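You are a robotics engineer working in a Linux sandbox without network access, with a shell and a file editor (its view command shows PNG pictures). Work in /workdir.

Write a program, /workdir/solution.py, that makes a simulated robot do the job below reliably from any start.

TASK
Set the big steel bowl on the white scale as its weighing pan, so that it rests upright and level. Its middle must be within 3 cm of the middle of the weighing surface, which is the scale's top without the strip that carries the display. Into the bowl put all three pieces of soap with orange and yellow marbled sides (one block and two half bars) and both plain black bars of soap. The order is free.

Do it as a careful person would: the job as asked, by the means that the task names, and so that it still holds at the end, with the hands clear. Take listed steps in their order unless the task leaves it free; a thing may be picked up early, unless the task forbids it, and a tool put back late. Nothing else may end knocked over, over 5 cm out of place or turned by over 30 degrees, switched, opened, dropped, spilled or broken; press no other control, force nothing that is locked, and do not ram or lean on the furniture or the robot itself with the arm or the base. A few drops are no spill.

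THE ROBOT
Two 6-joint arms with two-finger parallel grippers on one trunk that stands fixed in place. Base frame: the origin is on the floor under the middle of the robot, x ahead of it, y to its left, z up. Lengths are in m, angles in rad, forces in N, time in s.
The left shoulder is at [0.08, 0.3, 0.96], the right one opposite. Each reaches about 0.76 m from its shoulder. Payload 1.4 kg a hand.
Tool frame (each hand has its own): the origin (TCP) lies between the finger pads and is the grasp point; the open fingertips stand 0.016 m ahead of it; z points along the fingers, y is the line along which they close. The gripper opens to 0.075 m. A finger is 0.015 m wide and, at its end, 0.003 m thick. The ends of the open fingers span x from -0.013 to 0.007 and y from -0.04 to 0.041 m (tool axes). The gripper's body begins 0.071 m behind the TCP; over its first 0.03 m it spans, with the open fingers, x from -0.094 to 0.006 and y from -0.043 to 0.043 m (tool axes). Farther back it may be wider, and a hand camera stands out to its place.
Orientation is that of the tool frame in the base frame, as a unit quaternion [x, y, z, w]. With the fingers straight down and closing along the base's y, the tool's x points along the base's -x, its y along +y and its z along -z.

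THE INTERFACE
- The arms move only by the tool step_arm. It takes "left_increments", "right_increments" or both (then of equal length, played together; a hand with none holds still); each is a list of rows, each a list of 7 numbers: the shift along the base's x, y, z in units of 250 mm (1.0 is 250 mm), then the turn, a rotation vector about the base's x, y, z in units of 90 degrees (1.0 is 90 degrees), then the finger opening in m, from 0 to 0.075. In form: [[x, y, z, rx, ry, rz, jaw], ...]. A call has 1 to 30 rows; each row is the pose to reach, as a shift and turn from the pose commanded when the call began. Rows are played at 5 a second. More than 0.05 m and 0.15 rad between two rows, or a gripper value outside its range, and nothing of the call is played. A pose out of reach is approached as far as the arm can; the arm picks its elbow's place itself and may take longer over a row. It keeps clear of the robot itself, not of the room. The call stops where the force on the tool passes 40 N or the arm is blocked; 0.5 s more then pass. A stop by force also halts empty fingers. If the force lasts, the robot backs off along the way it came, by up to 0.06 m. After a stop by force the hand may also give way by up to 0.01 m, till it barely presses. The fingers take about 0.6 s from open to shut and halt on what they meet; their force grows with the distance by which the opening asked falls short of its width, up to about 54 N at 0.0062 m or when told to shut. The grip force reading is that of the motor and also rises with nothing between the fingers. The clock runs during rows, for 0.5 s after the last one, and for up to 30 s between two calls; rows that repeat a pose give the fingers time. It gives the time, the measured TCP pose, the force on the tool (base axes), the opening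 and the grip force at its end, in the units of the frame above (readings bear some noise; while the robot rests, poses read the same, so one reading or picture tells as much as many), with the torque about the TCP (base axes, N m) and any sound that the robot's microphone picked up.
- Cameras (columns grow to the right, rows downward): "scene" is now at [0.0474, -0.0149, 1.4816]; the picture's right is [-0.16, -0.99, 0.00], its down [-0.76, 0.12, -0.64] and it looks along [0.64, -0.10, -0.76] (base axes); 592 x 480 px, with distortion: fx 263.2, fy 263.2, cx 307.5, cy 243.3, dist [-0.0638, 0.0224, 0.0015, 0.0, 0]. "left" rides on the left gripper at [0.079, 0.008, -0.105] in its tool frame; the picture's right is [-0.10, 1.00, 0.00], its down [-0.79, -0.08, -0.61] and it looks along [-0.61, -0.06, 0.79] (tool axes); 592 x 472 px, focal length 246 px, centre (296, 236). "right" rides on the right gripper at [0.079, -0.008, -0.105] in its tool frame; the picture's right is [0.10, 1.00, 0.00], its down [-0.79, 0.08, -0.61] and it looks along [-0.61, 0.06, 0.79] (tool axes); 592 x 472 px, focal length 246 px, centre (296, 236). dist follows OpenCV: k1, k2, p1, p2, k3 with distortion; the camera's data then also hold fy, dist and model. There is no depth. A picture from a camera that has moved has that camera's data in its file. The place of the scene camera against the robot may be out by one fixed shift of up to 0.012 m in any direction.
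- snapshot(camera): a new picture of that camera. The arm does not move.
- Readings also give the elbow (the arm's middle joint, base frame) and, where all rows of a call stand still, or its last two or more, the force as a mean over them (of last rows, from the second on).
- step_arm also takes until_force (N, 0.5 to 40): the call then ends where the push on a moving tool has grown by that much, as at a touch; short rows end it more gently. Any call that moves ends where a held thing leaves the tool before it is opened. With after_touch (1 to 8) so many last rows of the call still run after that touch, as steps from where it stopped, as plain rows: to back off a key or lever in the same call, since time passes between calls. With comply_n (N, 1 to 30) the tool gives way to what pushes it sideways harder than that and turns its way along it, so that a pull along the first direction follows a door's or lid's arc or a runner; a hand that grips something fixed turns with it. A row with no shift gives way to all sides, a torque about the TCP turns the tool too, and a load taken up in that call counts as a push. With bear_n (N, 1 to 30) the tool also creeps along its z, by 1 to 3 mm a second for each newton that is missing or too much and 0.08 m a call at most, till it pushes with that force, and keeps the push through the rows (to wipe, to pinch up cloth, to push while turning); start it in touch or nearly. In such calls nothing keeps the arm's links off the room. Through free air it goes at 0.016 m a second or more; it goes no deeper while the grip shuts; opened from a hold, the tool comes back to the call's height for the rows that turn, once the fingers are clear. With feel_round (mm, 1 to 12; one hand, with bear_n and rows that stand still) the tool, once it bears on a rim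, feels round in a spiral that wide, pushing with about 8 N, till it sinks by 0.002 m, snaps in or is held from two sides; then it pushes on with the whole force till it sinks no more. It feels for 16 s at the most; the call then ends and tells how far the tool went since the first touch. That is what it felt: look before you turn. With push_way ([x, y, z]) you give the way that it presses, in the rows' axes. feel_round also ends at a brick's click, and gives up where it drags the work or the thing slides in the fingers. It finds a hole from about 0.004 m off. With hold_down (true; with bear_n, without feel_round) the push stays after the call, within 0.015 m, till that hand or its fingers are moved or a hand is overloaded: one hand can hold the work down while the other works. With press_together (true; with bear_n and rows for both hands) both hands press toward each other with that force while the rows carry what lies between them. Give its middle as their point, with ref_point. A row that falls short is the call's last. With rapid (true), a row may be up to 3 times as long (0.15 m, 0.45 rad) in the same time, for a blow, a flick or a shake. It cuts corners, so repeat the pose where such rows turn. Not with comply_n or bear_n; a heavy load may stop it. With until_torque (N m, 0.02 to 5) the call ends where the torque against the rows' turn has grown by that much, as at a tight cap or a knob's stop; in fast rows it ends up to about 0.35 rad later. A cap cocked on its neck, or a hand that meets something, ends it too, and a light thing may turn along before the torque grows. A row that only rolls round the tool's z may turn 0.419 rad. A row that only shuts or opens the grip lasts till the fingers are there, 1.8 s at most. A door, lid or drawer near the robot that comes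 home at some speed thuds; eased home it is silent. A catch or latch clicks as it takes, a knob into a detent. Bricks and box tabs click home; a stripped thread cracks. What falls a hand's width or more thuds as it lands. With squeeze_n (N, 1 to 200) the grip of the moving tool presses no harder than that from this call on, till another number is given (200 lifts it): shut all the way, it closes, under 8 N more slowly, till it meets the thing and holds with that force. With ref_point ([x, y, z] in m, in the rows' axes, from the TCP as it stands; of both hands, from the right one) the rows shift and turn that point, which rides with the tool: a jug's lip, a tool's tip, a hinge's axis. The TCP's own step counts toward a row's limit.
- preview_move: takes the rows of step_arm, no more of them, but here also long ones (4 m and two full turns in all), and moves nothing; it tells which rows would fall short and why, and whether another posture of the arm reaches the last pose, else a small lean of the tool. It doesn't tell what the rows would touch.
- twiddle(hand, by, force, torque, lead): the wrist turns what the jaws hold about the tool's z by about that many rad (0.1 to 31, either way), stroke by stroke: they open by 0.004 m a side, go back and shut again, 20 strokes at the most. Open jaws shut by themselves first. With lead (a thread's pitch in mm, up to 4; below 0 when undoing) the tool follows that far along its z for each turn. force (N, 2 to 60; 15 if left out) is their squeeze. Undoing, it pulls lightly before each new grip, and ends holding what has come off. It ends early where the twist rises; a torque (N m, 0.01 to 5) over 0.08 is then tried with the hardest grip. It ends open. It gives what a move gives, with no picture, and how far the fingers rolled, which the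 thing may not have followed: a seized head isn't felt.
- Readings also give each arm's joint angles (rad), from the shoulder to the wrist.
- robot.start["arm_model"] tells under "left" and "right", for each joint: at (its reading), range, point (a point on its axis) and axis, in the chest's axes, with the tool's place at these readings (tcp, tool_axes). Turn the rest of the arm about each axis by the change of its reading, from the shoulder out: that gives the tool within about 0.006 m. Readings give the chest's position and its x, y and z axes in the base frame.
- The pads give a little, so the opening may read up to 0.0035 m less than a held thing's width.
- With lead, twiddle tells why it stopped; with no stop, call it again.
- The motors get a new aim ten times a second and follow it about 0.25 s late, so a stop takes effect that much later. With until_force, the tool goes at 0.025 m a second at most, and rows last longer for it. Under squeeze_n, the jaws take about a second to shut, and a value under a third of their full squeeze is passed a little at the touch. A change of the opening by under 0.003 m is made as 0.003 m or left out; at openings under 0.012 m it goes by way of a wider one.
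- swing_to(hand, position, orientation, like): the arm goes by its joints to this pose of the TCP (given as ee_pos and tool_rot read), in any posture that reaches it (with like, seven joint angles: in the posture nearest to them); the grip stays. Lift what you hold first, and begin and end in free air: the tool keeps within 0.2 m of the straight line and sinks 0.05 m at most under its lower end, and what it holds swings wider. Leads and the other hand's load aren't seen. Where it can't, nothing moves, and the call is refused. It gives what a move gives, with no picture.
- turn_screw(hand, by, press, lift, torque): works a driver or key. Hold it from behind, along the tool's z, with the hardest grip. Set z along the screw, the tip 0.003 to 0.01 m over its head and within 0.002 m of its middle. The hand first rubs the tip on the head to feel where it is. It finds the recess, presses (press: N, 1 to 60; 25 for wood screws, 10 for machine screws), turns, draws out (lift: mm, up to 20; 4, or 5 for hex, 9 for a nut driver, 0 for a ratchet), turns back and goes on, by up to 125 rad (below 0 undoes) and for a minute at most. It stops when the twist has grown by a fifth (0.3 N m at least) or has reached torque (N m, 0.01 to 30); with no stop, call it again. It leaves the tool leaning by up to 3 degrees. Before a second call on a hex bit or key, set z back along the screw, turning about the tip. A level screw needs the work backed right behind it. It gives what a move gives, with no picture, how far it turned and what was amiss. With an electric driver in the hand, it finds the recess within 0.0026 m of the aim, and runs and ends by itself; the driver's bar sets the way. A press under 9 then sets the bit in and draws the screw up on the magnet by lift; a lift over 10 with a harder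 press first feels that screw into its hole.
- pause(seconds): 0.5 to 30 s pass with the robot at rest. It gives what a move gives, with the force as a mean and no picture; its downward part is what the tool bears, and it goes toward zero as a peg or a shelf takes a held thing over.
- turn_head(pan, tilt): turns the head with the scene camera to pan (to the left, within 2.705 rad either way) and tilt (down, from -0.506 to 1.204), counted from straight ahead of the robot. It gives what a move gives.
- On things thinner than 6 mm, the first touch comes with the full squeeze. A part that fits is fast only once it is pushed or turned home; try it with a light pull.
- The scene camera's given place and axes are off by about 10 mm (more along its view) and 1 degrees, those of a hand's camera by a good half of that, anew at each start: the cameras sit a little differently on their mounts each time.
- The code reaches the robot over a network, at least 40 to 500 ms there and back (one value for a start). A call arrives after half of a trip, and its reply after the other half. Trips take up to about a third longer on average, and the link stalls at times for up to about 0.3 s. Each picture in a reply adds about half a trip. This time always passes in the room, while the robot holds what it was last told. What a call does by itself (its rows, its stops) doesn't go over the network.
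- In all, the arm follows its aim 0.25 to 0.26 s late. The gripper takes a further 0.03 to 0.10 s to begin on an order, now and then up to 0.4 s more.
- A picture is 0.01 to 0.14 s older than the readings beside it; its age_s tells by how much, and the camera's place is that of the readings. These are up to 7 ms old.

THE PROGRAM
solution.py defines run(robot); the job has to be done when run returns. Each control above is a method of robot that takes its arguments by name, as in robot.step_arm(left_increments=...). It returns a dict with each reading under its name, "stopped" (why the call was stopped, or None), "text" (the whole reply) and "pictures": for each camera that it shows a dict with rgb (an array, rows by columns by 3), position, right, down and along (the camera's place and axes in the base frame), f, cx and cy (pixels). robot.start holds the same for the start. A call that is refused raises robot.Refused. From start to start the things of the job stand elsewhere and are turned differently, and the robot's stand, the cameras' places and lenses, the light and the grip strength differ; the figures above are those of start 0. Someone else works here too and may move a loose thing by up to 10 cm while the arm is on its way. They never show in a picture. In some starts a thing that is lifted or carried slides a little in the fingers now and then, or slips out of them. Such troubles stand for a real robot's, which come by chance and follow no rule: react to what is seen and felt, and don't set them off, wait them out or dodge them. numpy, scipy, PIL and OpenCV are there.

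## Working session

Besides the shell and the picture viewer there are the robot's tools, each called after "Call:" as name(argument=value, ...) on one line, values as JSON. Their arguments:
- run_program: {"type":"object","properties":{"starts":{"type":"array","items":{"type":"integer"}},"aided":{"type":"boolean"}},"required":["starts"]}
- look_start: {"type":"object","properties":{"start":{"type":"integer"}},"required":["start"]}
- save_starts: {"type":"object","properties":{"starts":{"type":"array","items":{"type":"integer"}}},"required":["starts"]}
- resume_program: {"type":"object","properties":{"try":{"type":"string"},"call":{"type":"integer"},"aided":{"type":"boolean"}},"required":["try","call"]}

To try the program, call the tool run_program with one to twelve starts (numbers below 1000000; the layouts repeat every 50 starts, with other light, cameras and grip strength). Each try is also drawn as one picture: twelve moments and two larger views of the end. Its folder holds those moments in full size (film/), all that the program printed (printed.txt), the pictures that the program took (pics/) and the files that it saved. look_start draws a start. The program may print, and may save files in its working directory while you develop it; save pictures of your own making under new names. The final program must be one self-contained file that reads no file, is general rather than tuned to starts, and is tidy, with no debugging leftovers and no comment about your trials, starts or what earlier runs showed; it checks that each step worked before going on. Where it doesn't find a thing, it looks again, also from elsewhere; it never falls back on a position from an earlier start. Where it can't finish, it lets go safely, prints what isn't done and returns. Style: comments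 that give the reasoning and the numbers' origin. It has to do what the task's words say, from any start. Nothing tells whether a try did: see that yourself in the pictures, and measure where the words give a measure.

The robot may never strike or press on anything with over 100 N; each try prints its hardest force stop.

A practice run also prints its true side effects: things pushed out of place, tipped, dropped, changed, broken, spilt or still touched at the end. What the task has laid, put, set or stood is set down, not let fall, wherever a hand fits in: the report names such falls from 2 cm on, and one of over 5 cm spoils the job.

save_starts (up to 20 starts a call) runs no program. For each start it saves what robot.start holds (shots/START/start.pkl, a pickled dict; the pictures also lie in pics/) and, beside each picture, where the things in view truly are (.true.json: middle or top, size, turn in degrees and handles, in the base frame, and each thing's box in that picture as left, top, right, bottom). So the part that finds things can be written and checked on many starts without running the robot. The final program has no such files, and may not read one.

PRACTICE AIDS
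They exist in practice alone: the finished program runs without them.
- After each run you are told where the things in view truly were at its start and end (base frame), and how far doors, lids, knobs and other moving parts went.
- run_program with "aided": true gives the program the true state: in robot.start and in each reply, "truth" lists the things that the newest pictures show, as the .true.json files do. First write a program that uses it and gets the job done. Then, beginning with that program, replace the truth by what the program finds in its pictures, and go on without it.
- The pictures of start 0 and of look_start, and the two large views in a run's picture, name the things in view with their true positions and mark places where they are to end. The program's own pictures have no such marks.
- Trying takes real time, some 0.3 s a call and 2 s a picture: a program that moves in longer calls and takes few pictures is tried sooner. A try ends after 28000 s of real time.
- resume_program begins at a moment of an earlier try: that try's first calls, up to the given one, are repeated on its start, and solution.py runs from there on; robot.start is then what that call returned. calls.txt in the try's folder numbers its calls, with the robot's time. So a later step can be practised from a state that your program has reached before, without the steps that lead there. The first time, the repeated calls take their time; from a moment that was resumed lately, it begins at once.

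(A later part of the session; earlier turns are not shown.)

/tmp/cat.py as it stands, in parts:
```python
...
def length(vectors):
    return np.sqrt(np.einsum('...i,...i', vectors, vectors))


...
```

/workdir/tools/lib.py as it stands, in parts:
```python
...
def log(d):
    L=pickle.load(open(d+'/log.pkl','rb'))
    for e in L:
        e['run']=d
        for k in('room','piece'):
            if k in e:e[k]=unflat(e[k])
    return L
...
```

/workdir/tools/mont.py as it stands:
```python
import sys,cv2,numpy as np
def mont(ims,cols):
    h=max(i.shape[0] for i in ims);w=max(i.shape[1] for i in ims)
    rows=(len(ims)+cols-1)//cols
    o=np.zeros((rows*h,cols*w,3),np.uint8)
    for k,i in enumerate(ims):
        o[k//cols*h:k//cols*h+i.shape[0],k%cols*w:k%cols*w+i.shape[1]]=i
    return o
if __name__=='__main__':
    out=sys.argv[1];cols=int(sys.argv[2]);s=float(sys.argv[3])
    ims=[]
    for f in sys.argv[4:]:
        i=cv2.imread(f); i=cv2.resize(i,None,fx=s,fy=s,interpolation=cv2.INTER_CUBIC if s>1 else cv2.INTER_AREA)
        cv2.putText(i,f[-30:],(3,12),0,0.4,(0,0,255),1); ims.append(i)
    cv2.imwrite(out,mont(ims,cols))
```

Call:
run_program(starts=[60,61,62,63,64,65,66,67,68,69], aided=true)

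```text
start 60: the program ran to its end; ended at 613 s after 396 calls; force stops 0; side effects: none; picture: runs/029_start60/film.png
truly, at the start (base frame, m): steel mixing bowl middle [0.68, -0.497, 0.922], turned -86.0 degrees; kitchen scale pan top [0.612, -0.13, 0.878], turned 90.0 degrees; marbled soap half bar middle [0.546, 0.16, 0.916], turned -90.0 degrees; marbled soap half bar middle [0.545, 0.159, 0.879], turned -90.0 degrees; marbled soap bar middle [0.545, 0.328, 0.904], turned -137.0 degrees; tar soap bar middle [0.59, 0.017, 0.9], turned -90.0 degrees; tar soap bar middle [0.586, 0.011, 0.873], turned -90.0 degrees; clay soap bar middle [0.608, 0.314, 0.893], turned -90.0 degrees; clay soap bar middle [0.63, 0.314, 0.893], turned -90.0 degrees; plain soap bar middle [0.627, 0.191, 0.873], turned -90.0 degrees; rose soap bar middle [0.652, 0.315, 0.893], turned -90.0 degrees; plain soap bar middle [0.627, 0.19, 0.9], turned -90.0 degrees; plain soap bar middle [0.629, 0.173, 0.929], turned -90.0 degrees; rose soap bar middle [0.672, 0.314, 0.892], turned -90.0 degrees; rose soap bar middle [0.695, 0.314, 0.892], turned -90.0 degrees; sage soap bar middle [0.695, 0.21, 0.893], turned -90.0 degrees
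truly, at the end (base frame, m): steel mixing bowl middle [0.597, -0.125, 0.94], turned -38.0 degrees; marbled soap half bar middle [0.566, -0.15, 0.911], turned 132.0 degrees; marbled soap half bar middle [0.625, -0.112, 0.908], turned -87.0 degrees; marbled soap bar middle [0.592, -0.125, 0.901], turned -157.0 degrees; tar soap bar middle [0.629, -0.104, 0.942], turned -49.0 degrees; tar soap bar middle [0.617, -0.098, 0.968], turned -42.0 degrees; clay soap bar middle [0.608, 0.314, 0.893], turned -90.0 degrees
truly, parts that move: press ram slides from 0 (shut) to 38 (open) mm: -0 at the start, -0 to -0 on the way, -0 at the end; press lever turns from 0 (shut) to 90 (open) degrees: -0 at the start, -0 to -0 on the way, -0 at the end; kitchen scale tare button slides from 0 (shut) to 2 (open) mm: -0 at the start, -0 to -0 on the way, -0 at the end
Looking again, because the bowl is not where it was seen.
The bowl stands on the scale with all five pieces of soap in it.

start 61: the program ran to its end; ended at 424 s after 288 calls; force stops 0; side effects: none; picture: runs/029_start61/film.png
truly, at the start (base frame, m): steel mixing bowl middle [0.559, -0.339, 0.922], turned 12.0 degrees; kitchen scale pan top [0.562, -0.08, 0.878], turned 90.0 degrees; marbled soap half bar middle [0.496, 0.21, 0.916], turned -90.0 degrees; marbled soap half bar middle [0.495, 0.209, 0.879], turned -90.0 degrees; marbled soap bar middle [0.496, 0.314, 0.904], turned -82.0 degrees; tar soap bar middle [0.54, 0.067, 0.9], turned -90.0 degrees; tar soap bar middle [0.536, 0.061, 0.873], turned -90.0 degrees; clay soap bar middle [0.558, 0.364, 0.893], turned -90.0 degrees; plain soap bar middle [0.577, 0.241, 0.873], turned -90.0 degrees; plain soap bar middle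 [0.577, 0.24, 0.9], turned -90.0 degrees; clay soap bar middle [0.58, 0.364, 0.893], turned -90.0 degrees; plain soap bar middle [0.579, 0.223, 0.929], turned -90.0 degrees; rose soap bar middle [0.602, 0.365, 0.893], turned -90.0 degrees; rose soap bar middle [0.622, 0.364, 0.892], turned -90.0 degrees; sage soap bar middle [0.645, 0.26, 0.893], turned -90.0 degrees; rose soap bar middle [0.645, 0.364, 0.892], turned -90.0 degrees
truly, at the end (base frame, m): steel mixing bowl middle [0.56, -0.072, 0.94], turned 11.0 degrees; marbled soap half bar middle [0.545, -0.101, 0.904], turned 167.0 degrees; marbled soap half bar middle [0.59, -0.038, 0.915], turned 170.0 degrees; marbled soap bar middle [0.562, -0.067, 0.898], turned 62.0 degrees; tar soap bar middle [0.55, -0.073, 0.935], turned -36.0 degrees; tar soap bar middle [0.562, -0.051, 0.959], turned -24.0 degrees; clay soap bar middle [0.558, 0.364, 0.893], turned -90.0 degrees; clay soap bar middle [0.58, 0.364, 0.893], turned -90.0 degrees; rose soap bar middle [0.602, 0.365, 0.893], turned -90.0 degrees; rose soap bar middle [0.622, 0.364, 0.892], turned -90.0 degrees
truly, parts that move: press lever turns from 0 (shut) to 90 (open) degrees: -0 at the start, -0 to -0 on the way, -0 at the end; press ram slides from 0 (shut) to 38 (open) mm: -0 at the start, -0 to -0 on the way, -0 at the end; kitchen scale tare button slides from 0 (shut) to 2 (open) mm: -0 at the start, -0 to -0 on the way, -0 at the end
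The bowl stands on the scale with all five pieces of soap in it.

start 62: the program ran to its end; ended at 448 s after 311 calls; force stops 0; side effects: none; picture: runs/029_start62/film.png
truly, at the start (base frame, m): steel mixing bowl middle [0.591, -0.272, 0.922], turned 88.0 degrees; kitchen scale pan top [0.562, -0.03, 0.878], turned 90.0 degrees; marbled soap half bar middle [0.496, 0.26, 0.916], turned -90.0 degrees; marbled soap half bar middle [0.495, 0.259, 0.879], turned -90.0 degrees; marbled soap bar middle [0.482, 0.402, 0.904], turned 48.0 degrees; tar soap bar middle [0.54, 0.117, 0.9], turned -90.0 degrees; tar soap bar middle [0.536, 0.111, 0.873], turned -90.0 degrees; plain soap bar middle [0.577, 0.291, 0.873], turned -90.0 degrees; plain soap bar middle [0.577, 0.29, 0.9], turned -90.0 degrees; plain soap bar middle [0.579, 0.273, 0.929], turned -90.0 degrees; clay soap bar middle [0.58, 0.414, 0.893], turned -90.0 degrees; rose soap bar middle [0.602, 0.415, 0.893], turned -90.0 degrees; rose soap bar middle [0.622, 0.414, 0.892], turned -90.0 degrees; charcoal soap bar middle [0.629, 0.199, 0.893], turned -90.0 degrees; sage soap bar middle [0.645, 0.31, 0.893], turned -90.0 degrees; rose soap bar middle [0.645, 0.414, 0.892], turned -90.0 degrees
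truly, at the end (base frame, m): steel mixing bowl middle [0.561, -0.024, 0.94], turned 89.0 degrees; marbled soap half bar middle [0.588, 0.006, 0.911], turned 161.0 degrees; marbled soap half bar middle [0.544, -0.05, 0.908], turned 166.0 degrees; marbled soap bar middle [0.556, -0.021, 0.898], turned 58.0 degrees; tar soap bar middle [0.55, -0.025, 0.936], turned -41.0 degrees; tar soap bar middle [0.554, -0.019, 0.963], turned -33.0 degrees; clay soap bar middle [0.558, 0.414, 0.893], turned -90.0 degrees; clay soap bar middle [0.58, 0.414, 0.893], turned -90.0 degrees; rose soap bar middle [0.602, 0.415, 0.893], turned -90.0 degrees; plain soap bar middle [0.579, 0.273, 0.929], turned -90.0 degrees; plain soap bar middle [0.577, 0.29, 0.9], turned -90.0 degrees; rose soap bar middle [0.622, 0.414, 0.892], turned -90.0 degrees; plain soap bar middle [0.577, 0.291, 0.873], turned -90.0 degrees
truly, parts that move: press lever turns from 0 (shut) to 90 (open) degrees: -0 at the start, -0 to -0 on the way, -0 at the end; press ram slides from 0 (shut) to 38 (open) mm: -0 at the start, -0 to -0 on the way, -0 at the end; kitchen scale tare button slides from 0 (shut) to 2 (open) mm: -0 at the start, -0 to -0 on the way, -0 at the end
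The bowl stands on the scale with all five pieces of soap in it.

start 63: the program ran to its end; ended at 464 s after 290 calls; force stops 0; side effects: none; picture: runs/029_start63/film.png
truly, at the start (base frame, m): steel mixing bowl middle [0.562, -0.322, 0.922], turned -175.0 degrees; kitchen scale pan top [0.562, -0.08, 0.878], turned 90.0 degrees; marbled soap half bar middle [0.496, 0.21, 0.916], turned -90.0 degrees; marbled soap half bar middle [0.495, 0.209, 0.879], turned -90.0 degrees; marbled soap bar middle [0.476, 0.309, 0.904], turned 133.0 degrees; tar soap bar middle [0.54, 0.067, 0.9], turned -90.0 degrees; tar soap bar middle [0.536, 0.061, 0.873], turned -90.0 degrees; clay soap bar middle [0.558, 0.364, 0.893], turned -90.0 degrees; plain soap bar middle [0.577, 0.241, 0.873], turned -90.0 degrees; plain soap bar middle [0.577, 0.24, 0.9], turned -90.0 degrees; clay soap bar middle [0.58, 0.364, 0.893], turned -90.0 degrees; plain soap bar middle [0.579, 0.223, 0.929], turned -90.0 degrees; rose soap bar middle [0.602, 0.365, 0.893], turned -90.0 degrees; rose soap bar middle [0.622, 0.364, 0.892], turned -90.0 degrees; sage soap bar middle [0.645, 0.26, 0.893], turned -90.0 degrees; rose soap bar middle [0.645, 0.364, 0.892], turned -90.0 degrees
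truly, at the end (base frame, m): steel mixing bowl middle [0.563, -0.075, 0.94], turned -171.0 degrees; marbled soap half bar middle [0.542, -0.108, 0.91], turned 178.0 degrees; marbled soap half bar middle [0.585, -0.049, 0.91], turned 171.0 degrees; marbled soap bar middle [0.559, -0.071, 0.904], turned -117.0 degrees; tar soap bar middle [0.555, -0.076, 0.942], turned -39.0 degrees; tar soap bar middle [0.557, -0.065, 0.969], turned -50.0 degrees; clay soap bar middle [0.558, 0.364, 0.893], turned -90.0 degrees; clay soap bar middle [0.58, 0.364, 0.893], turned -90.0 degrees; rose soap bar middle [0.602, 0.365, 0.893], turned -90.0 degrees; rose soap bar middle [0.622, 0.364, 0.892], turned -90.0 degrees; plain soap bar middle [0.579, 0.223, 0.929], turned -90.0 degrees; plain soap bar middle [0.577, 0.24, 0.9], turned -90.0 degrees
truly, parts that move: press lever turns from 0 (shut) to 90 (open) degrees: -0 at the start, -0 to -0 on the way, -0 at the end; press ram slides from 0 (shut) to 38 (open) mm: -0 at the start, -0 to -0 on the way, -0 at the end; kitchen scale tare button slides from 0 (shut) to 2 (open) mm: -0 at the start, -0 to -0 on the way, -0 at the end
The bowl stands on the scale with all five pieces of soap in it.

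start 64: the program ran to its end; ended at 453 s after 267 calls; force stops 0; side effects: none; picture: runs/029_start64/film.png
truly, at the start (base frame, m): steel mixing bowl middle [0.523, -0.377, 0.922], turned -7.0 degrees; kitchen scale pan top [0.512, -0.03, 0.878], turned 90.0 degrees; marbled soap half bar middle [0.446, 0.26, 0.916], turned -90.0 degrees; marbled soap half bar middle [0.445, 0.259, 0.879], turned -90.0 degrees; marbled soap bar middle [0.438, 0.412, 0.904], turned -83.0 degrees; tar soap bar middle [0.49, 0.117, 0.9], turned -90.0 degrees; tar soap bar middle [0.486, 0.111, 0.873], turned -90.0 degrees; plain soap bar middle [0.527, 0.291, 0.873], turned -90.0 degrees; plain soap bar middle [0.527, 0.29, 0.9], turned -90.0 degrees; plain soap bar middle [0.529, 0.273, 0.929], turned -90.0 degrees; clay soap bar middle [0.508, 0.414, 0.893], turned -90.0 degrees; clay soap bar middle [0.53, 0.414, 0.893], turned -90.0 degrees; rose soap bar middle [0.552, 0.415, 0.893], turned -90.0 degrees; sage soap bar middle [0.595, 0.31, 0.893], turned -90.0 degrees; rose soap bar middle [0.572, 0.414, 0.892], turned -90.0 degrees; charcoal soap bar middle [0.579, 0.199, 0.893], turned -90.0 degrees
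truly, at the end (base frame, m): steel mixing bowl middle [0.517, -0.025, 0.94], turned -11.0 degrees; marbled soap half bar middle [0.497, -0.043, 0.903], turned 152.0 degrees; marbled soap half bar middle [0.557, -0.018, 0.935], turned -95.0 degrees; marbled soap bar middle [0.522, -0.023, 0.898], turned 44.0 degrees; tar soap bar middle [0.495, 0.007, 0.932], turned 119.0 degrees; tar soap bar middle [0.482, -0.063, 0.937], turned -37.0 degrees; clay soap bar middle [0.508, 0.414, 0.893], turned -90.0 degrees; clay soap bar middle [0.53, 0.414, 0.893], turned -90.0 degrees; rose soap bar middle [0.552, 0.415, 0.893], turned -90.0 degrees; plain soap bar middle [0.518, 0.281, 0.929], turned -97.0 degrees; rose soap bar middle [0.572, 0.414, 0.892], turned -90.0 degrees; plain soap bar middle [0.527, 0.29, 0.9], turned -90.0 degrees; rose soap bar middle [0.595, 0.414, 0.892], turned -90.0 degrees; plain soap bar middle [0.527, 0.291, 0.873], turned -90.0 degrees; rose soap bar middle [0.621, 0.415, 0.893], turned -90.0 degrees; sage soap bar middle [0.595, 0.31, 0.893], turned -90.0 degrees
truly, parts that move: kitchen scale tare button slides from 0 (shut) to 2 (open) mm: -0 at the start, -0 to -0 on the way, -0 at the end; press ram slides from 0 (shut) to 38 (open) mm: -0 at the start, -0 to -0 on the way, -0 at the end; press lever turns from 0 (shut) to 90 (open) degrees: -0 at the start, -0 to -0 on the way, -0 at the end
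Looking again, because the marbled half bar is not where it was seen.
The bowl stands on the scale with all five pieces of soap in it.

start 65: the program ran to its end; ended at 430 s after 284 calls; force stops 0; side effects: none; picture: runs/029_start65/film.png
truly, at the start (base frame, m): steel mixing bowl middle [0.615, -0.386, 0.922], turned -171.0 degrees; kitchen scale pan top [0.612, -0.03, 0.878], turned 90.0 degrees; marbled soap half bar middle [0.546, 0.26, 0.916], turned -90.0 degrees; marbled soap half bar middle [0.545, 0.259, 0.879], turned -90.0 degrees; marbled soap bar middle [0.526, 0.391, 0.904], turned -126.0 degrees; tar soap bar middle [0.59, 0.117, 0.9], turned -90.0 degrees; tar soap bar middle [0.586, 0.111, 0.873], turned -90.0 degrees; plain soap bar middle [0.627, 0.291, 0.873], turned -90.0 degrees; plain soap bar middle [0.627, 0.29, 0.9], turned -90.0 degrees; plain soap bar middle [0.629, 0.273, 0.929], turned -90.0 degrees; clay soap bar middle [0.608, 0.414, 0.893], turned -90.0 degrees; clay soap bar middle [0.63, 0.414, 0.893], turned -90.0 degrees; rose soap bar middle [0.652, 0.415, 0.893], turned -90.0 degrees; rose soap bar middle [0.672, 0.414, 0.892], turned -90.0 degrees; sage soap bar middle [0.695, 0.31, 0.893], turned -90.0 degrees; charcoal soap bar middle [0.679, 0.199, 0.893], turned -90.0 degrees
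truly, at the end (base frame, m): steel mixing bowl middle [0.613, -0.023, 0.94], turned -150.0 degrees; marbled soap half bar middle [0.601, -0.051, 0.904], turned 173.0 degrees; marbled soap half bar middle [0.647, 0.014, 0.921], turned 162.0 degrees; marbled soap bar middle [0.617, -0.011, 0.901], turned -113.0 degrees; tar soap bar middle [0.606, -0.024, 0.935], turned -37.0 degrees; tar soap bar middle [0.605, -0.007, 0.961], turned -39.0 degrees; clay soap bar middle [0.608, 0.414, 0.893], turned -90.0 degrees; clay soap bar middle [0.63, 0.414, 0.893], turned -90.0 degrees; rose soap bar middle [0.652, 0.415, 0.893], turned -90.0 degrees; plain soap bar middle [0.629, 0.273, 0.929], turned -90.0 degrees; plain soap bar middle [0.627, 0.29, 0.9], turned -90.0 degrees; rose soap bar middle [0.672, 0.414, 0.892], turned -90.0 degrees
truly, parts that move: press ram slides from 0 (shut) to 38 (open) mm: -0 at the start, -0 to -0 on the way, -0 at the end; press lever turns from 0 (shut) to 90 (open) degrees: -0 at the start, -0 to -0 on the way, -0 at the end; kitchen scale tare button slides from 0 (shut) to 2 (open) mm: -0 at the start, -0 to -0 on the way, -0 at the end
Looking again, because the bowl is not where it was seen.
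The bowl stands on the scale with all five pieces of soap in it.

start 66: the program ran to its end; ended at 1520 s after 769 calls; force stops 0; side effects: none; picture: runs/029_start66/film.png
truly, at the start (base frame, m): steel mixing bowl middle [0.514, -0.351, 0.922], turned 110.0 degrees; kitchen scale pan top [0.512, -0.08, 0.878], turned 90.0 degrees; marbled soap half bar middle [0.446, 0.21, 0.916], turned -90.0 degrees; marbled soap half bar middle [0.445, 0.209, 0.879], turned -90.0 degrees; marbled soap bar middle [0.425, 0.301, 0.904], turned 103.0 degrees; tar soap bar middle [0.49, 0.067, 0.9], turned -90.0 degrees; tar soap bar middle [0.486, 0.061, 0.873], turned -90.0 degrees; clay soap bar middle [0.508, 0.364, 0.893], turned -90.0 degrees; plain soap bar middle [0.527, 0.241, 0.873], turned -90.0 degrees; plain soap bar middle [0.527, 0.24, 0.9], turned -90.0 degrees; clay soap bar middle [0.53, 0.364, 0.893], turned -90.0 degrees; plain soap bar middle [0.529, 0.223, 0.929], turned -90.0 degrees; rose soap bar middle [0.552, 0.365, 0.893], turned -90.0 degrees; rose soap bar middle [0.572, 0.364, 0.892], turned -90.0 degrees; sage soap bar middle [0.595, 0.26, 0.893], turned -90.0 degrees; rose soap bar middle [0.595, 0.364, 0.892], turned -90.0 degrees
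truly, at the end (base frame, m): steel mixing bowl middle [0.502, -0.068, 0.94], turned 131.0 degrees; kitchen scale pan top [0.512, -0.08, 0.878], turned 90.0 degrees; marbled soap half bar middle [0.491, -0.101, 0.907], turned -169.0 degrees; marbled soap half bar middle [0.503, -0.035, 0.908], turned -169.0 degrees; marbled soap bar middle [0.5, -0.068, 0.901], turned -98.0 degrees; tar soap bar middle [0.534, -0.033, 0.938], turned -70.0 degrees; tar soap bar middle [0.509, -0.119, 0.935], turned 17.0 degrees; clay soap bar middle [0.508, 0.364, 0.893], turned -90.0 degrees; clay soap bar middle [0.53, 0.364, 0.893], turned -90.0 degrees; rose soap bar middle [0.552, 0.365, 0.893], turned -90.0 degrees; rose soap bar middle [0.572, 0.364, 0.892], turned -90.0 degrees; plain soap bar middle [0.527, 0.225, 0.929], turned -93.0 degrees; rose soap bar middle [0.595, 0.364, 0.892], turned -90.0 degrees; plain soap bar middle [0.527, 0.241, 0.9], turned -90.0 degrees; plain soap bar middle [0.527, 0.242, 0.873], turned -90.0 degrees; rose soap bar middle [0.621, 0.365, 0.893], turned -90.0 degrees
truly, parts that move: press lever turns from 0 (shut) to 90 (open) degrees: -0 at the start, -0 to -0 on the way, -0 at the end; press ram slides from 0 (shut) to 38 (open) mm: -0 at the start, -0 to -0 on the way, -0 at the end; kitchen scale tare button slides from 0 (shut) to 2 (open) mm: -0 at the start, -0 to -0 on the way, -0 at the end
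Looking again, because the load slipped out of the fingers.
Looking again, because the bowl is not where it was seen.
Looking again, because the bowl is not where it was seen.
Looking again, because the black bar is not where it was seen.
Looking again, because the fingers shut to 0 mm instead of 27 mm.
Looking again, because something is in the hand's way.
Looking again, because the fingers shut to 0 mm instead of 58 mm.
Looking again, because the fingers shut to 0 mm instead of 58 mm.
Looking again, because the bowl hangs over the black bar.
Looking again, because something is in the hand's way.
Looking again, because the bowl is not where it was seen.
The bowl stands on the scale with all five pieces of soap in it.

start 67: the program ran to its end; ended at 503 s after 307 calls; force stops 0; side effects: none; picture: runs/029_start67/film.png
truly, at the start (base frame, m): steel mixing bowl middle [0.64, -0.31, 0.922], turned -90.0 degrees; kitchen scale pan top [0.612, -0.08, 0.878], turned 90.0 degrees; marbled soap half bar middle [0.546, 0.21, 0.916], turned -90.0 degrees; marbled soap half bar middle [0.545, 0.209, 0.879], turned -90.0 degrees; marbled soap bar middle [0.534, 0.304, 0.904], turned 164.0 degrees; tar soap bar middle [0.59, 0.067, 0.9], turned -90.0 degrees; tar soap bar middle [0.586, 0.061, 0.873], turned -90.0 degrees; clay soap bar middle [0.608, 0.364, 0.893], turned -90.0 degrees; plain soap bar middle [0.627, 0.241, 0.873], turned -90.0 degrees; plain soap bar middle [0.627, 0.24, 0.9], turned -90.0 degrees; clay soap bar middle [0.63, 0.364, 0.893], turned -90.0 degrees; plain soap bar middle [0.629, 0.223, 0.929], turned -90.0 degrees; rose soap bar middle [0.652, 0.365, 0.893], turned -90.0 degrees; rose soap bar middle [0.672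, 0.364, 0.892], turned -90.0 degrees; sage soap bar middle [0.695, 0.26, 0.893], turned -90.0 degrees; rose soap bar middle [0.695, 0.364, 0.892], turned -90.0 degrees
truly, at the end (base frame, m): steel mixing bowl middle [0.605, -0.072, 0.94], turned -87.0 degrees; marbled soap half bar middle [0.616, -0.051, 0.9], turned 170.0 degrees; marbled soap half bar middle [0.575, -0.112, 0.911], turned 164.0 degrees; marbled soap bar middle [0.598, -0.078, 0.902], turned 60.0 degrees; tar soap bar middle [0.617, -0.06, 0.937], turned -33.0 degrees; tar soap bar middle [0.614, -0.052, 0.963], turned -36.0 degrees; clay soap bar middle [0.626, 0.378, 0.893], turned -99.0 degrees; clay soap bar middle [0.647, 0.374, 0.893], turned -99.0 degrees
truly, parts that move: kitchen scale tare button slides from 0 (shut) to 2 (open) mm: -0 at the start, -0 to -0 on the way, -0 at the end; press ram slides from 0 (shut) to 38 (open) mm: -0 at the start, -0 to -0 on the way, -0 at the end; press lever turns from 0 (shut) to 90 (open) degrees: -0 at the start, -0 to -0 on the way, -0 at the end
Looking again, because the marbled block is not where it was seen.
The bowl stands on the scale with all five pieces of soap in it.

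start 68: the program ran to its end; ended at 601 s after 292 calls; force stops 0; side effects: none; picture: runs/029_start68/film.png
truly, at the start (base frame, m): steel mixing bowl middle [0.568, -0.379, 0.922], turned -88.0 degrees; kitchen scale pan top [0.562, -0.08, 0.878], turned 90.0 degrees; marbled soap half bar middle [0.496, 0.21, 0.916], turned -90.0 degrees; marbled soap half bar middle [0.495, 0.209, 0.879], turned -90.0 degrees; marbled soap bar middle [0.492, 0.369, 0.904], turned 178.0 degrees; tar soap bar middle [0.54, 0.067, 0.9], turned -90.0 degrees; tar soap bar middle [0.536, 0.061, 0.873], turned -90.0 degrees; clay soap bar middle [0.558, 0.364, 0.893], turned -90.0 degrees; plain soap bar middle [0.577, 0.241, 0.873], turned -90.0 degrees; plain soap bar middle [0.577, 0.24, 0.9], turned -90.0 degrees; clay soap bar middle [0.58, 0.364, 0.893], turned -90.0 degrees; plain soap bar middle [0.579, 0.223, 0.929], turned -90.0 degrees; rose soap bar middle [0.602, 0.365, 0.893], turned -90.0 degrees; rose soap bar middle [0.622, 0.364, 0.892], turned -90.0 degrees; sage soap bar middle [0.645, 0.26, 0.893], turned -90.0 degrees; rose soap bar middle [0.645, 0.364, 0.892], turned -90.0 degrees
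truly, at the end (base frame, m): steel mixing bowl middle [0.56, -0.074, 0.94], turned -87.0 degrees; marbled soap half bar middle [0.574, -0.055, 0.903], turned 159.0 degrees; marbled soap half bar middle [0.539, -0.106, 0.911], turned 158.0 degrees; tar soap bar middle [0.552, -0.067, 0.939], turned -39.0 degrees; tar soap bar middle [0.555, -0.071, 0.966], turned -40.0 degrees; clay soap bar middle [0.558, 0.364, 0.893], turned -90.0 degrees; clay soap bar middle [0.58, 0.364, 0.893], turned -90.0 degrees; rose soap bar middle [0.602, 0.365, 0.893], turned -90.0 degrees
truly, parts that move: press lever turns from 0 (shut) to 90 (open) degrees: -0 at the start, -0 to -0 on the way, -0 at the end; press ram slides from 0 (shut) to 38 (open) mm: -0 at the start, -0 to -0 on the way, -0 at the end; kitchen scale tare button slides from 0 (shut) to 2 (open) mm: -0 at the start, -0 to -0 on the way, -0 at the end
Looking again, because the marbled block is not where it was seen.
The bowl stands on the scale with all five pieces of soap in it.

start 69: the program ran to its end; ended at 499 s after 273 calls; force stops 0; side effects: none; picture: runs/029_start69/film.png
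truly, at the start (base frame, m): steel mixing bowl middle [0.59, -0.26, 0.922], turned -90.0 degrees; kitchen scale pan top [0.562, -0.03, 0.878], turned 90.0 degrees; marbled soap half bar middle [0.496, 0.26, 0.916], turned -90.0 degrees; marbled soap half bar middle [0.495, 0.259, 0.879], turned -90.0 degrees; marbled soap bar middle [0.486, 0.41, 0.904], turned 66.0 degrees; tar soap bar middle [0.54, 0.117, 0.9], turned -90.0 degrees; tar soap bar middle [0.536, 0.111, 0.873], turned -90.0 degrees; plain soap bar middle [0.577, 0.291, 0.873], turned -90.0 degrees; plain soap bar middle [0.577, 0.29, 0.9], turned -90.0 degrees; plain soap bar middle [0.579, 0.273, 0.929], turned -90.0 degrees; clay soap bar middle [0.558, 0.414, 0.893], turned -90.0 degrees; clay soap bar middle [0.58, 0.414, 0.893], turned -90.0 degrees; rose soap bar middle [0.602, 0.415, 0.893], turned -90.0 degrees; sage soap bar middle [0.645, 0.31, 0.893], turned -90.0 degrees; rose soap bar middle [0.622, 0.414, 0.892], turned -90.0 degrees; charcoal soap bar middle [0.629, 0.199, 0.893], turned -90.0 degrees
truly, at the end (base frame, m): steel mixing bowl middle [0.568, -0.024, 0.94], turned -92.0 degrees; marbled soap half bar middle [0.549, -0.046, 0.905], turned 152.0 degrees; marbled soap half bar middle [0.593, 0.007, 0.914], turned 153.0 degrees; marbled soap bar middle [0.568, -0.016, 0.901], turned -136.0 degrees; tar soap bar middle [0.553, -0.016, 0.936], turned -42.0 degrees; tar soap bar middle [0.58, -0.009, 0.959], turned -42.0 degrees; clay soap bar middle [0.558, 0.414, 0.893], turned -90.0 degrees; clay soap bar middle [0.58, 0.414, 0.893], turned -90.0 degrees; rose soap bar middle [0.602, 0.415, 0.893], turned -90.0 degrees; rose soap bar middle [0.622, 0.414, 0.892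], turned -90.0 degrees; plain soap bar middle [0.579, 0.273, 0.929], turned -90.0 degrees; plain soap bar middle [0.577, 0.29, 0.9], turned -90.0 degrees; plain soap bar middle [0.577, 0.291, 0.873], turned -90.0 degrees; rose soap bar middle [0.645, 0.414, 0.892], turned -90.0 degrees
truly, parts that move: press lever turns from 0 (shut) to 90 (open) degrees: -0 at the start, -0 to -0 on the way, -0 at the end; press ram slides from 0 (shut) to 38 (open) mm: -0 at the start, -0 to -0 on the way, -0 at the end; kitchen scale tare button slides from 0 (shut) to 2 (open) mm: -0 at the start, -0 to -0 on the way, -0 at the end
The bowl stands on the scale with all five pieces of soap in it.
```

```bash
cd /workdir; f(){ sed -E 's/\|[0-9]+\]/]/; s/ +/ /g; s/\[ /[/g; s/, /,/g' | cut -c1-$1; }; for r in 64 67 68; do echo == $r; grep -B6 -A10 "SETBACK" runs/029_start$r/debug.txt | grep -vE "peek|LAY|feel|bowl 0" | f 210; done
```

```text
== 64
[124] move miss [2 1 -6] lead [1 1 -4] slack 9
[128] SURVEY pile 2 bowl [3 3 0] lack[-20,142,874]91/27 lack[-20,142,900]91/27 half[-64,287,878]70/37
[128] GRIP marbled half bar rel [-8 -24 4] p[436 233 883] head 70 tilt 41 bank -6 w 22 50 at [-64 287 878] 70 0.0 back [-0.222 -0.357 0.907] cost 0.052
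[131] piece 0.95[-1 0 0]-1 0.57[7 0 3]-2 err [-1 1 -3] [-2.1 -1.9 2.7]
[133] piece 0.49[-7 23 14]4 err [-1 1 -3] [-2.2 -2. 2.8]
[133] SETBACK the marbled half bar is not where it was seen ['transfer','pick','sight_piece','accept'] [[425,211,941],[250,-500,1104]]
[137] SURVEY pile 2 bowl [3 3 0] lack[-20,142,874]91/27 lack[-20,142,900]91/27 half[-53,372,878]72/37
[137] truth steb[513,-26,940](-8,0) marh[481,-44,909](151,11) marh[457,345,879](-90,0) marb[512,-27,898](45,90) tarr[490,117,900](-90,0) tarr[486,111,873](-90,0)
[137] GRIP marbled half bar rel [-8 -24 5] p[447 318 883] head -114 tilt 35 bank -0 w 22 50 at [-53 372 878] 72 0.0 back [-0.166 -0.375 0.912] cost 0.074
[141] piece 0.96[1 3 0]-2 1.07[4 7 -23]0/13 1.07[4 7 -23]2/12 err [-5 4 -1] [-1.4 -1.4 2.5]
[141] GRIP marbled half bar rel [-9 -24 4] p[447 322 883] head -113 tilt 36 bank 0 w 22 50 at [-52 375 878] 70 0.0 back [-0.166 -0.373 0.913] cost 0.072
[143] piece 0.98[1 0 -8]1 err [-5 6 2] [-1.3 -2.1 2.5]
[145] piece 0.94[0 -4 3]0 err [-4 8 3] [-1.4 -2.8 2.5]
[148] piece 0.99[1 7 5]0 err [-6 1 1] [-1.7 -2.5 2.5]
[152] took 21
== 67
[47] truth steb[605,-72,940](-87,0) kit [612,-80,878](90,None) marh[546,210,916](-90,0) marh[545,209,879](-90,0) marb[534,304,904](164,0) tarr[590,67,900](-90,0) tarr[586,61,873](-90,0)
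[47] GRIP marbled block rel [-1 2 30] p[516 319 934] head 104 tilt 15 bank -4 w 35 63 at [-75 387 904] 109 0.0 back [-0.108 0.121 0.987] cost 0.046
[50] piece 0.84[-1 -6 0]-11 0.72[1 -3 2]-10 err [-19 11 -9] [0.2 3.5 0.1]
[50] GRIP marbled block rel [0 2 30] p[516 319 934] head 90 tilt 15 bank -5 w 35 63 at [-75 387 904] 98 0.0 back [-0.113 0.129 0.985] cost 0.052
[52] piece 0.77[-1 0 0]1 err [-19 11 -9] [0.2 3.6 0.4]
[55] piece 0.11[-12 -10 0]2 err [-19 11 -9] [0.3 3.9 0.5]
[55] SETBACK the marbled block is not where it was seen ['transfer','pick','sight_piece','accept'] [[506,324,991],[252,-499,1105]]
[59] SURVEY pile 0 bowl [-6 6 0] lack[-21,144,874]92/27 lack[-21,144,900]92/27 half[-65,289,879]71/37 half[-65,289,916]71/37 ed b[-69,476,904]104/88
[59] truth steb[605,-72,940](-87,0) kit [612,-80,878](90,None) marh[546,210,916](-90,0) marh[545,209,879](-90,0) marb[539,393,904](161,0) tarr[590,67,900](-90,0) tarr[586,61,873](-90,0)
[59] GRIP marbled block rel [-1 2 30] p[522 409 934] head 88 tilt 18 bank -10 w 35 63 at [-69 476 904] 104 0.0 back [-0.209 0.102 0.973] cost 0.054
[62] piece 0.76[-1 -3 -2]-5 0.90[5 3 0]-11/72 0.87[11 -6 -4]-1/79 err [-20 4 -8] [-1.2 3.1 0.2]
[62] GRIP marbled block rel [0 2 30] p[521 405 934] head 83 tilt 18 bank -11 w 35 63 at [-70 473 904] 99 0.0 back [-0.205 0.118 0.972] cost 0.052
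[64] piece 0.77[-2 -1 2]-3 err [-18 5 -12] [-1.1 4. 0.2]
[66] piece 0.72[-3 0 -3]3 err [-16 5 -10] [-0.9 4.5 0.3]
[70] piece 0.76[2 1 0]-2 err [-17 4 -10] [-1.1 4.5 0.2]
[76] took 35
== 68
[42] truth steb[560,-74,940](-87,0) kit [562,-80,878](90,None) marh[496,210,916](-90,0) marh[495,209,879](-90,0) marb[492,369,904](178,0) tarr[540,67,900](-90,0) tarr[536,61,873](-90,0)
[42] GRIP marbled block rel [-1 2 30] p[500 373 934] head 123 tilt 14 bank 0 w 35 63 at [-69 450 904] 123 0.0 back [-0.082 0.125 0.989] cost 0.038
[45] piece 0.83[1 1 0]-11 0.65[-1 -4 -7]-1 err [4 -4 -3] [1.7 0.4 -3.6]
[45] GRIP marbled block rel [-1 2 30] p[500 374 934] head 108 tilt 15 bank -2 w 35 63 at [-69 450 904] 111 0.0 back [-0.093 0.124 0.988] cost 0.043
[47] piece 0.78[-1 2 -2]4 err [5 -6 -5] [2. 1.2 -3.8]
[49] piece 0.43[-11 54 6]-7 err [4 -6 -5] [1.7 1.4 -4. ]
[49] SETBACK the marbled block is not where it was seen ['transfer','pick','sight_piece','accept'] [[494,379,988],[252,-501,1106]]
[53] SURVEY pile 0 bowl [-1 4 0] lack[-21,144,874]94/27 lack[-21,144,900]94/27 half[-65,289,879]73/37 half[-65,289,916]73/37 ed b[-75,513,904]124/88
[53] truth steb[560,-74,940](-87,0) kit [562,-80,878](90,None) marh[496,210,916](-90,0) marh[495,209,879](-90,0) marb[483,427,904](177,0) tarr[540,67,900](-90,0) tarr[536,61,873](-90,0)
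[53] GRIP marbled block rel [-1 2 30] p[494 437 934] head 121 tilt 14 bank -2 w 35 63 at [-75 513 904] 124 0.0 back [-0.115 0.11 0.987] cost 0.040
[56] piece 0.77[-4 -2 -4]-11 0.92[0 0 -6]5/71 0.79[0 1 -5]0 err [4 -3 -5] [2.6 1.9 -3.1]
[56] GRIP marbled block rel [-1 2 30] p[490 434 934] head 105 tilt 15 bank -5 w 35 63 at [-79 511 904] 112 0.0 back [-0.129 0.104 0.986] cost 0.042
[58] piece 0.71[-1 2 -2]3 err [5 -4 -5] [2.6 2. -3.3]
[60] piece 0.75[1 -1 1]-4 err [4 -4 -4] [2.2 1.4 -3.5]
[65] piece 0.72[0 -2 1]-1 err [4 -2 -4] [1.9 1.4 -3.5]
[69] took 35
```

```bash
cd /workdir; cat > tools/stock.py <<'E'
# usage: stock.py RUNGLOB : when did the stock move
exec(open('/workdir/tools/lib.py').read())
for d in sorted(glob.glob('/workdir/runs/'+sys.argv[1])):
    known=[];lastcall=0
    for e in log(d):
        if not e.get('truth'):continue
        for o in e['truth']:
            n=o['name']
            if 'soap bar' not in n or 'marbled' in n or 'tar ' in n:continue
            c=np.array(o['centre']);same=[k for k in known if k[0]==n]
            k=min(same,key=lambda k:length(k[1]-c),default=None)
            if k is None or length(k[1]-c)>.018 or abs(k[1][2]-c[2])>.012:known.append([n,c,e['call']]);continue
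            if length(k[1]-c)>.004:print(d[-11:],n,np.round(k[1]*1000),'->',np.round((c-k[1])*1000),'between',k[2],e['call'],e['what'],e.get('label',''))
            k[1],k[2]=c,e['call']
E
python tools/stock.py "029*" | head -30; f(){ sed -E 's/\|[0-9]+\]/]/; s/ +/ /g; s/\[ /[/g; s/, /,/g' | cut -c1-$1; }; grep -A7 "^\[76|" runs/029_start67/debug.txt | f 160 | head -8; grep -A5 "^\[152|" runs/029_start64/debug.txt | f 160
```

```text
029_start64 plain soap bar [526. 272. 929.] -> [-8.  9.  0.] between 202 209 sight_bowl 
029_start66 charcoal soap bar [579. 149. 893.] -> [4. 1. 0.] between 324 326 peek released
029_start66 charcoal soap bar [590. 149. 893.] -> [ 4. -1.  1.] between 611 616 peek took
029_start66 plum soap bar [616. 151. 894.] -> [6. 0. 0.] between 611 616 peek took
029_start66 butter soap bar [644. 146. 894.] -> [ 4. -1.  0.] between 611 616 peek took
029_start66 charcoal soap bar [594. 148. 894.] -> [5. 0. 0.] between 627 629 peek released
029_start66 charcoal soap bar [599. 148. 894.] -> [-5. -1. -1.] between 629 680 sight_piece 
029_start67 clay soap bar [630. 364. 893.] -> [-4. 14.  0.] between 77 114 survey 
[76] took 35
[77] peek took ('mar',[544,393,907],162.0,9)
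[77] lift [16 0 40] from edge 59
[82] move miss [-20 -8 -1] lead [-30 -18 4] slack 6
[82] LAY p[-32 22 68] head -31 tilt 44 bank 0 mid [-9 15 51] back [-0.379 0.226 0.897] cost 0.060
[87] bowl 0.49[-5 -7 -2]2 err [-14 19 -19] [3.3 3.6 0.6]
[89] bowl 0.50[-1 0 1]0 err [-13 18 -20] [3.5 3.7 0.5]
[105] feel 4 lags -1 0 -1 -2 -2 -2 -3 -4 -1 -2 1 3 side [3 -2 2] above plan -10 range 10
[152] took 21
[153] peek took ('mar',[458,344,879],-94.0,0)
[153] lift [0 0 40] from edge 60
[155] LAY p[17 19 77] head -93 tilt 28 bank 26 mid [29 31 58] back [-0.326 0.283 0.902] cost 0.080
[159] bowl 0.49[6 2 5]0 err [-8 0 0] [-2.2 0.4 2.6]
[162] bowl 0.51[2 3 1]0 err [-10 -2 0] [-2.3 0.4 2.5]
```

```bash
cd /workdir; f(){ sed -E 's/\|[0-9]+\]/]/; s/ +/ /g; s/\[ /[/g; s/, /,/g' | cut -c1-$1; }; awk '/SETBACK/{f=1} f' runs/029_start66/debug.txt | grep -E "SETBACK|SURVEY|truth|GRIP|took [0-9]" | sed -E 's/kit \[[^]]*\]\([^)]*\)//; s/marh\[[^]]*\]\([^)]*\)//g; s/marb\[[^]]*\]\([^)]*\)//; s/rel \[[^]]*\]//; s/back \[[^]]*\]//; s/\[\[.*//' | f 150 | tail -n +8 | head -70
```

```text
[223] GRIP black bar p[479 84 907] head -82 tilt 49 bank -0 w 58 75 at [-17 131 900] 91 0.0 cost 0.084
[238] took 60
[246] SETBACK the bowl is not where it was seen ['transfer','lay','sight_bowl','accept'] 
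[258] SURVEY pile 3 bowl [22 -98 -4] lack[-16,131,874]94/27 lack[-16,131,900]94/27
[258] truth steb[527,-195,934](108,18) tarr[490,63,900](-85,0) tarr[486,61,873](-90,0)
[266] took 13
[296] SURVEY pile 3 bowl [1 0 0] lack[-17,129,874]93/27 lack[-17,129,900]93/27
[296] GRIP black bar p[478 82 907] head -82 tilt 50 bank 0 w 58 75 at [-17 129 900] 93 0.0 cost 0.082
[309] took 60
[316] SETBACK the bowl is not where it was seen ['transfer','lay','sight_bowl','accept'] 
[331] SURVEY pile 3 bowl [15 -106 -5] lack[-37,122,874]93/27 lack[-37,122,900]93/27
[331] truth steb[521,-202,933](115,16) tarr[545,69,886](-88,29) tarr[486,61,873](-90,0)
[339] took 14
[393] SURVEY pile 3 bowl [0 11 0] lack[-10,138,874]91/27 lack[9,156,904]92/88
[393] GRIP black bar p[505 94 937] head 91 tilt 17 bank -1 w 27 41 at [9 156 904] 92 0.0 cost 0.093
[396] GRIP black bar p[487 76 957] head 5 tilt 37 bank -1 w 58 75 at [16 147 944] 179 3.3 cost 0.187
[398] SETBACK the black bar is not where it was seen ['transfer','pick','sight_piece','accept'] 
[404] SURVEY pile 3 bowl [0 11 0] lack[-10,137,874]89/27 lack[-10,137,900]89/27
[404] truth steb[503,-59,940](114,0) tarr[546,72,886](-89,27) tarr[486,61,873](-90,0)
[404] GRIP black bar p[486 90 907] head -79 tilt 56 bank 0 w 58 75 at [-10 137 900] 89 0.0 cost 0.100
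[408] GRIP black bar p[473 128 927] head -85 tilt 43 bank 15 w 27 55 at [-23 184 896] 89 24.0 cost 0.142
[431] SETBACK the fingers shut to 0 mm instead of 27 mm ['transfer','pick','take'] 
[436] SURVEY pile 3 bowl [5 -4 0] lack[-36,123,874]94/27 lack[-36,123,900]94/27
[436] truth steb[508,-75,940](119,0) tarr[546,72,886](-89,27) tarr[486,61,873](-90,0)
[436] GRIP black bar p[458 76 910] head -72 tilt 49 bank 5 w 58 75 at [-36 123 900] 94 0.0 cost 0.149
[439] GRIP black bar p[461 78 910] head -82 tilt 51 bank 5 w 58 75 at [-36 123 900] 88 0.0 cost 0.178
[454] SETBACK something is in the hand's way ['transfer','pick','approach'] 
[459] SURVEY pile 3 bowl [5 -3 0] lack[-28,131,874]102/27 lack[-28,131,900]102/27
[459] truth steb[508,-75,940](119,0) tarr[547,71,873](-92,0) tarr[474,63,873](-77,0)
[459] GRIP black bar p[463 85 911] head -76 tilt 45 bank 5 w 58 75 at [-28 131 900] 102 0.0 cost 0.152
[473] SETBACK the fingers shut to 0 mm instead of 58 mm ['transfer','pick','take'] 
[478] SURVEY pile 3 bowl [5 -4 0] lack[-28,131,874]102/27 lack[-28,131,900]102/27
[478] truth steb[508,-75,940](119,0) tarr[547,71,873](-92,0) tarr[474,63,873](-77,0)
[478] GRIP black bar p[463 85 911] head -75 tilt 44 bank 6 w 58 75 at [-28 131 900] 102 0.0 cost 0.151
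[493] SETBACK the fingers shut to 0 mm instead of 58 mm ['transfer','pick','take'] 
[498] SURVEY pile 3 bowl [5 -4 0] lack[-28,131,874]102/27 lack[-28,131,900]102/27
[498] truth steb[508,-75,940](119,0) tarr[547,71,873](-92,0) tarr[474,63,873](-77,0)
[498] GRIP black bar p[463 86 911] head -75 tilt 43 bank 6 w 58 75 at [-28 131 900] 102 0.0 cost 0.152
[511] took 59
[540] SURVEY pile 4 bowl [5 -4 0] lack[41,138,874]90/27
[540] GRIP black bar p[538 70 903] head 91 tilt 15 bank -3 w 58 75 at [41 138 874] 90 0.0 cost 0.270
[540] SETBACK the bowl hangs over the black bar ['transfer','pick','check_overhang'] 
[542] SURVEY pile 4 bowl [5 -4 0] lack[41,139,874]90/27
[542] truth steb[508,-75,940](119,0) tarr[547,71,873](-92,0) tarr[496,-77,940](-24,10)
[555] took 16
[584] SURVEY pile 4 bowl [-2 -40 0] lack[41,139,874]89/27
[584] GRIP black bar p[537 97 886] head -87 tilt 20 bank 7 w 58 75 at [41 139 874] 89 0.0 cost 0.200
[588] GRIP black bar p[550 101 888] head -85 tilt 18 bank 10 w 58 75 at [52 143 874] 87 0.0 cost 0.191
[597] SETBACK something is in the hand's way ['transfer','pick','approach'] 
[601] SURVEY pile 4 bowl [-2 -39 0] lack[41,139,874]89/27
[601] truth steb[501,-113,940](120,0) tarr[547,71,873](-91,0) tarr[489,-115,939](-23,10)
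[601] GRIP black bar p[537 97 886] head -87 tilt 21 bank 7 w 58 75 at [41 139 874] 89 0.0 cost 0.202
[605] GRIP black bar p[550 100 887] head -86 tilt 18 bank 10 w 58 75 at [52 142 874] 87 0.0 cost 0.195
[615] took 62
[622] SETBACK the bowl is not where it was seen ['transfer','lay','sight_bowl','accept'] 
[634] SURVEY pile 4 bowl [-2 -96 -3] lack[43,140,874]89/27
[634] truth steb[502,-194,934](122,18) tarr[550,72,873](-91,0) tarr[498,-244,913](11,23)
[646] took 15
[676] SURVEY pile 4 bowl [1 -48 0] lack[43,140,874]89/27
[676] GRIP black bar p[540 98 887] head -85 tilt 16 bank 9 w 58 75 at [43 140 874] 89 0.0 cost 0.187
[680] GRIP black bar p[552 99 888] head -82 tilt 17 bank 12 w 58 75 at [55 144 874] 89 0.0 cost 0.189
[693] took 61
[730] SURVEY pile 5 bowl [1 -66 0] 
[730] truth steb[504,-141,940](126,0) tarr[539,-109,938](-75,9) tarr[505,-192,935](12,11)
[739] took 14
[769] SURVEY pile 5 bowl [0 5 0] 
[769] truth steb[502,-68,940](131,0) tarr[534,-33,938](-70,9) tarr[509,-119,935](17,11)
```

```bash
cd /workdir; f(){ sed -E 's/\|[0-9]+\]/]/; s/ +/ /g; s/\[ /[/g; s/, /,/g' | cut -c1-$1; }; for r in runs/02[0-9]*; do grep -B8 "SETBACK the bowl is not.*'lay'" $r/debug.txt | grep -E "peek took|lift|bowl 0|!!" | f 90 | tr '\n' ' ' | sed "s|^|${r##*/} |; s/peek took//g; s/err \[[^]]*\] \[[^]]*\]/\n/g"; done | grep -v '^ *$'; sed -n '/^\[309/,/^\[331/p' runs/029_start66/debug.txt | f 170
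```

```text
020_start16 [185]  ('mar',[447,209,880],-90.0,5) [185] lift [12 -21 61] from edge 57 [191] bowl 0.13[5 -2 7]-1 
 023_start26 [281]  ('tar',[594,119,901],-80.0,0) [281] lift [-12 -24 40] from edge 83 [288] bowl 0.09[8 -16 8]2 
 024_start37 [226]  ('tar',[595,66,901],-85.0,1) [226] lift [4 -12 40] from edge 97 [232] bowl 0.10[1 4 11]2 
 025_start37 [213]  ('tar',[596,63,900],-78.0,0) [213] lift [0 32 40] from edge 95 [220] bowl 0.11[1 -50 12]-2 
 025_start38 [241]  ('tar',[543,116,900],-82.0,0) [241] lift [8 -12 40] from edge 101 [248] bowl 0.16[-8 -1 8]-2 
 025_start52 [203]  ('tar',[594,66,901],-81.0,0) [203] lift [-4 -20 40] from edge 89 [209] bowl 0.14[-5 19 5]0 
 029_start60 [215]  ('tar',[594,16,901],-84.0,0) [215] lift [-12 32 40] from edge 81 [222] bowl 0.20[-7 -12 13]-1 
 029_start66 [239]  ('tar',[492,67,900],-85.0,0) [239] lift [4 -12 40] from edge 85 [246] bowl 0.15[-26 0 4]1 
 [310]  ('tar',[491,62,900],-83.0,0) [310] lift [20 -8 40] from edge 101 [316] bowl 0.14[-14 2 -3]1 
 [616]  ('tar',[548,70,874],-92.0,0) [616] lift [-16 16 40] from edge 134 [622] bowl 0.10[6 -17 -1]-1 
[309] took 60
[310] peek took ('tar',[491,62,900],-83.0,0)
[310] lift [20 -8 40] from edge 101
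[313] move miss [-1 -2 7] lead [5 -15 26] slack 69
[313] LAY p[-30 24 74] head -38 tilt 45 bank 0 mid [-13 7 65] back [0.036 -0.028 0.999] cost 0.067
[316] bowl 0.14[-14 2 -3]1 err [-7 -2 11] [-3. -1.6 0.4]
[316] SETBACK the bowl is not where it was seen ['transfer','lay','sight_bowl','accept'] [[475,-50,1048],[250,-501,1104]]
[323] move miss [-17 2 -30] lead [-40 4 -51] slack 79
[324] peek release ('tar',[-12,260,61],-84.0,7) believed [5 133 53] bowl ([521,-202,933],115.0,16)
[326] peek released ('tar',[24,271,15],-88.0,29)
[331] SURVEY pile 3 bowl [15 -106 -5] lack[-37,122,874]93/27 lack[-37,122,900]93/27grep: runs/026_start38/debug.txt: No such file or directory
```

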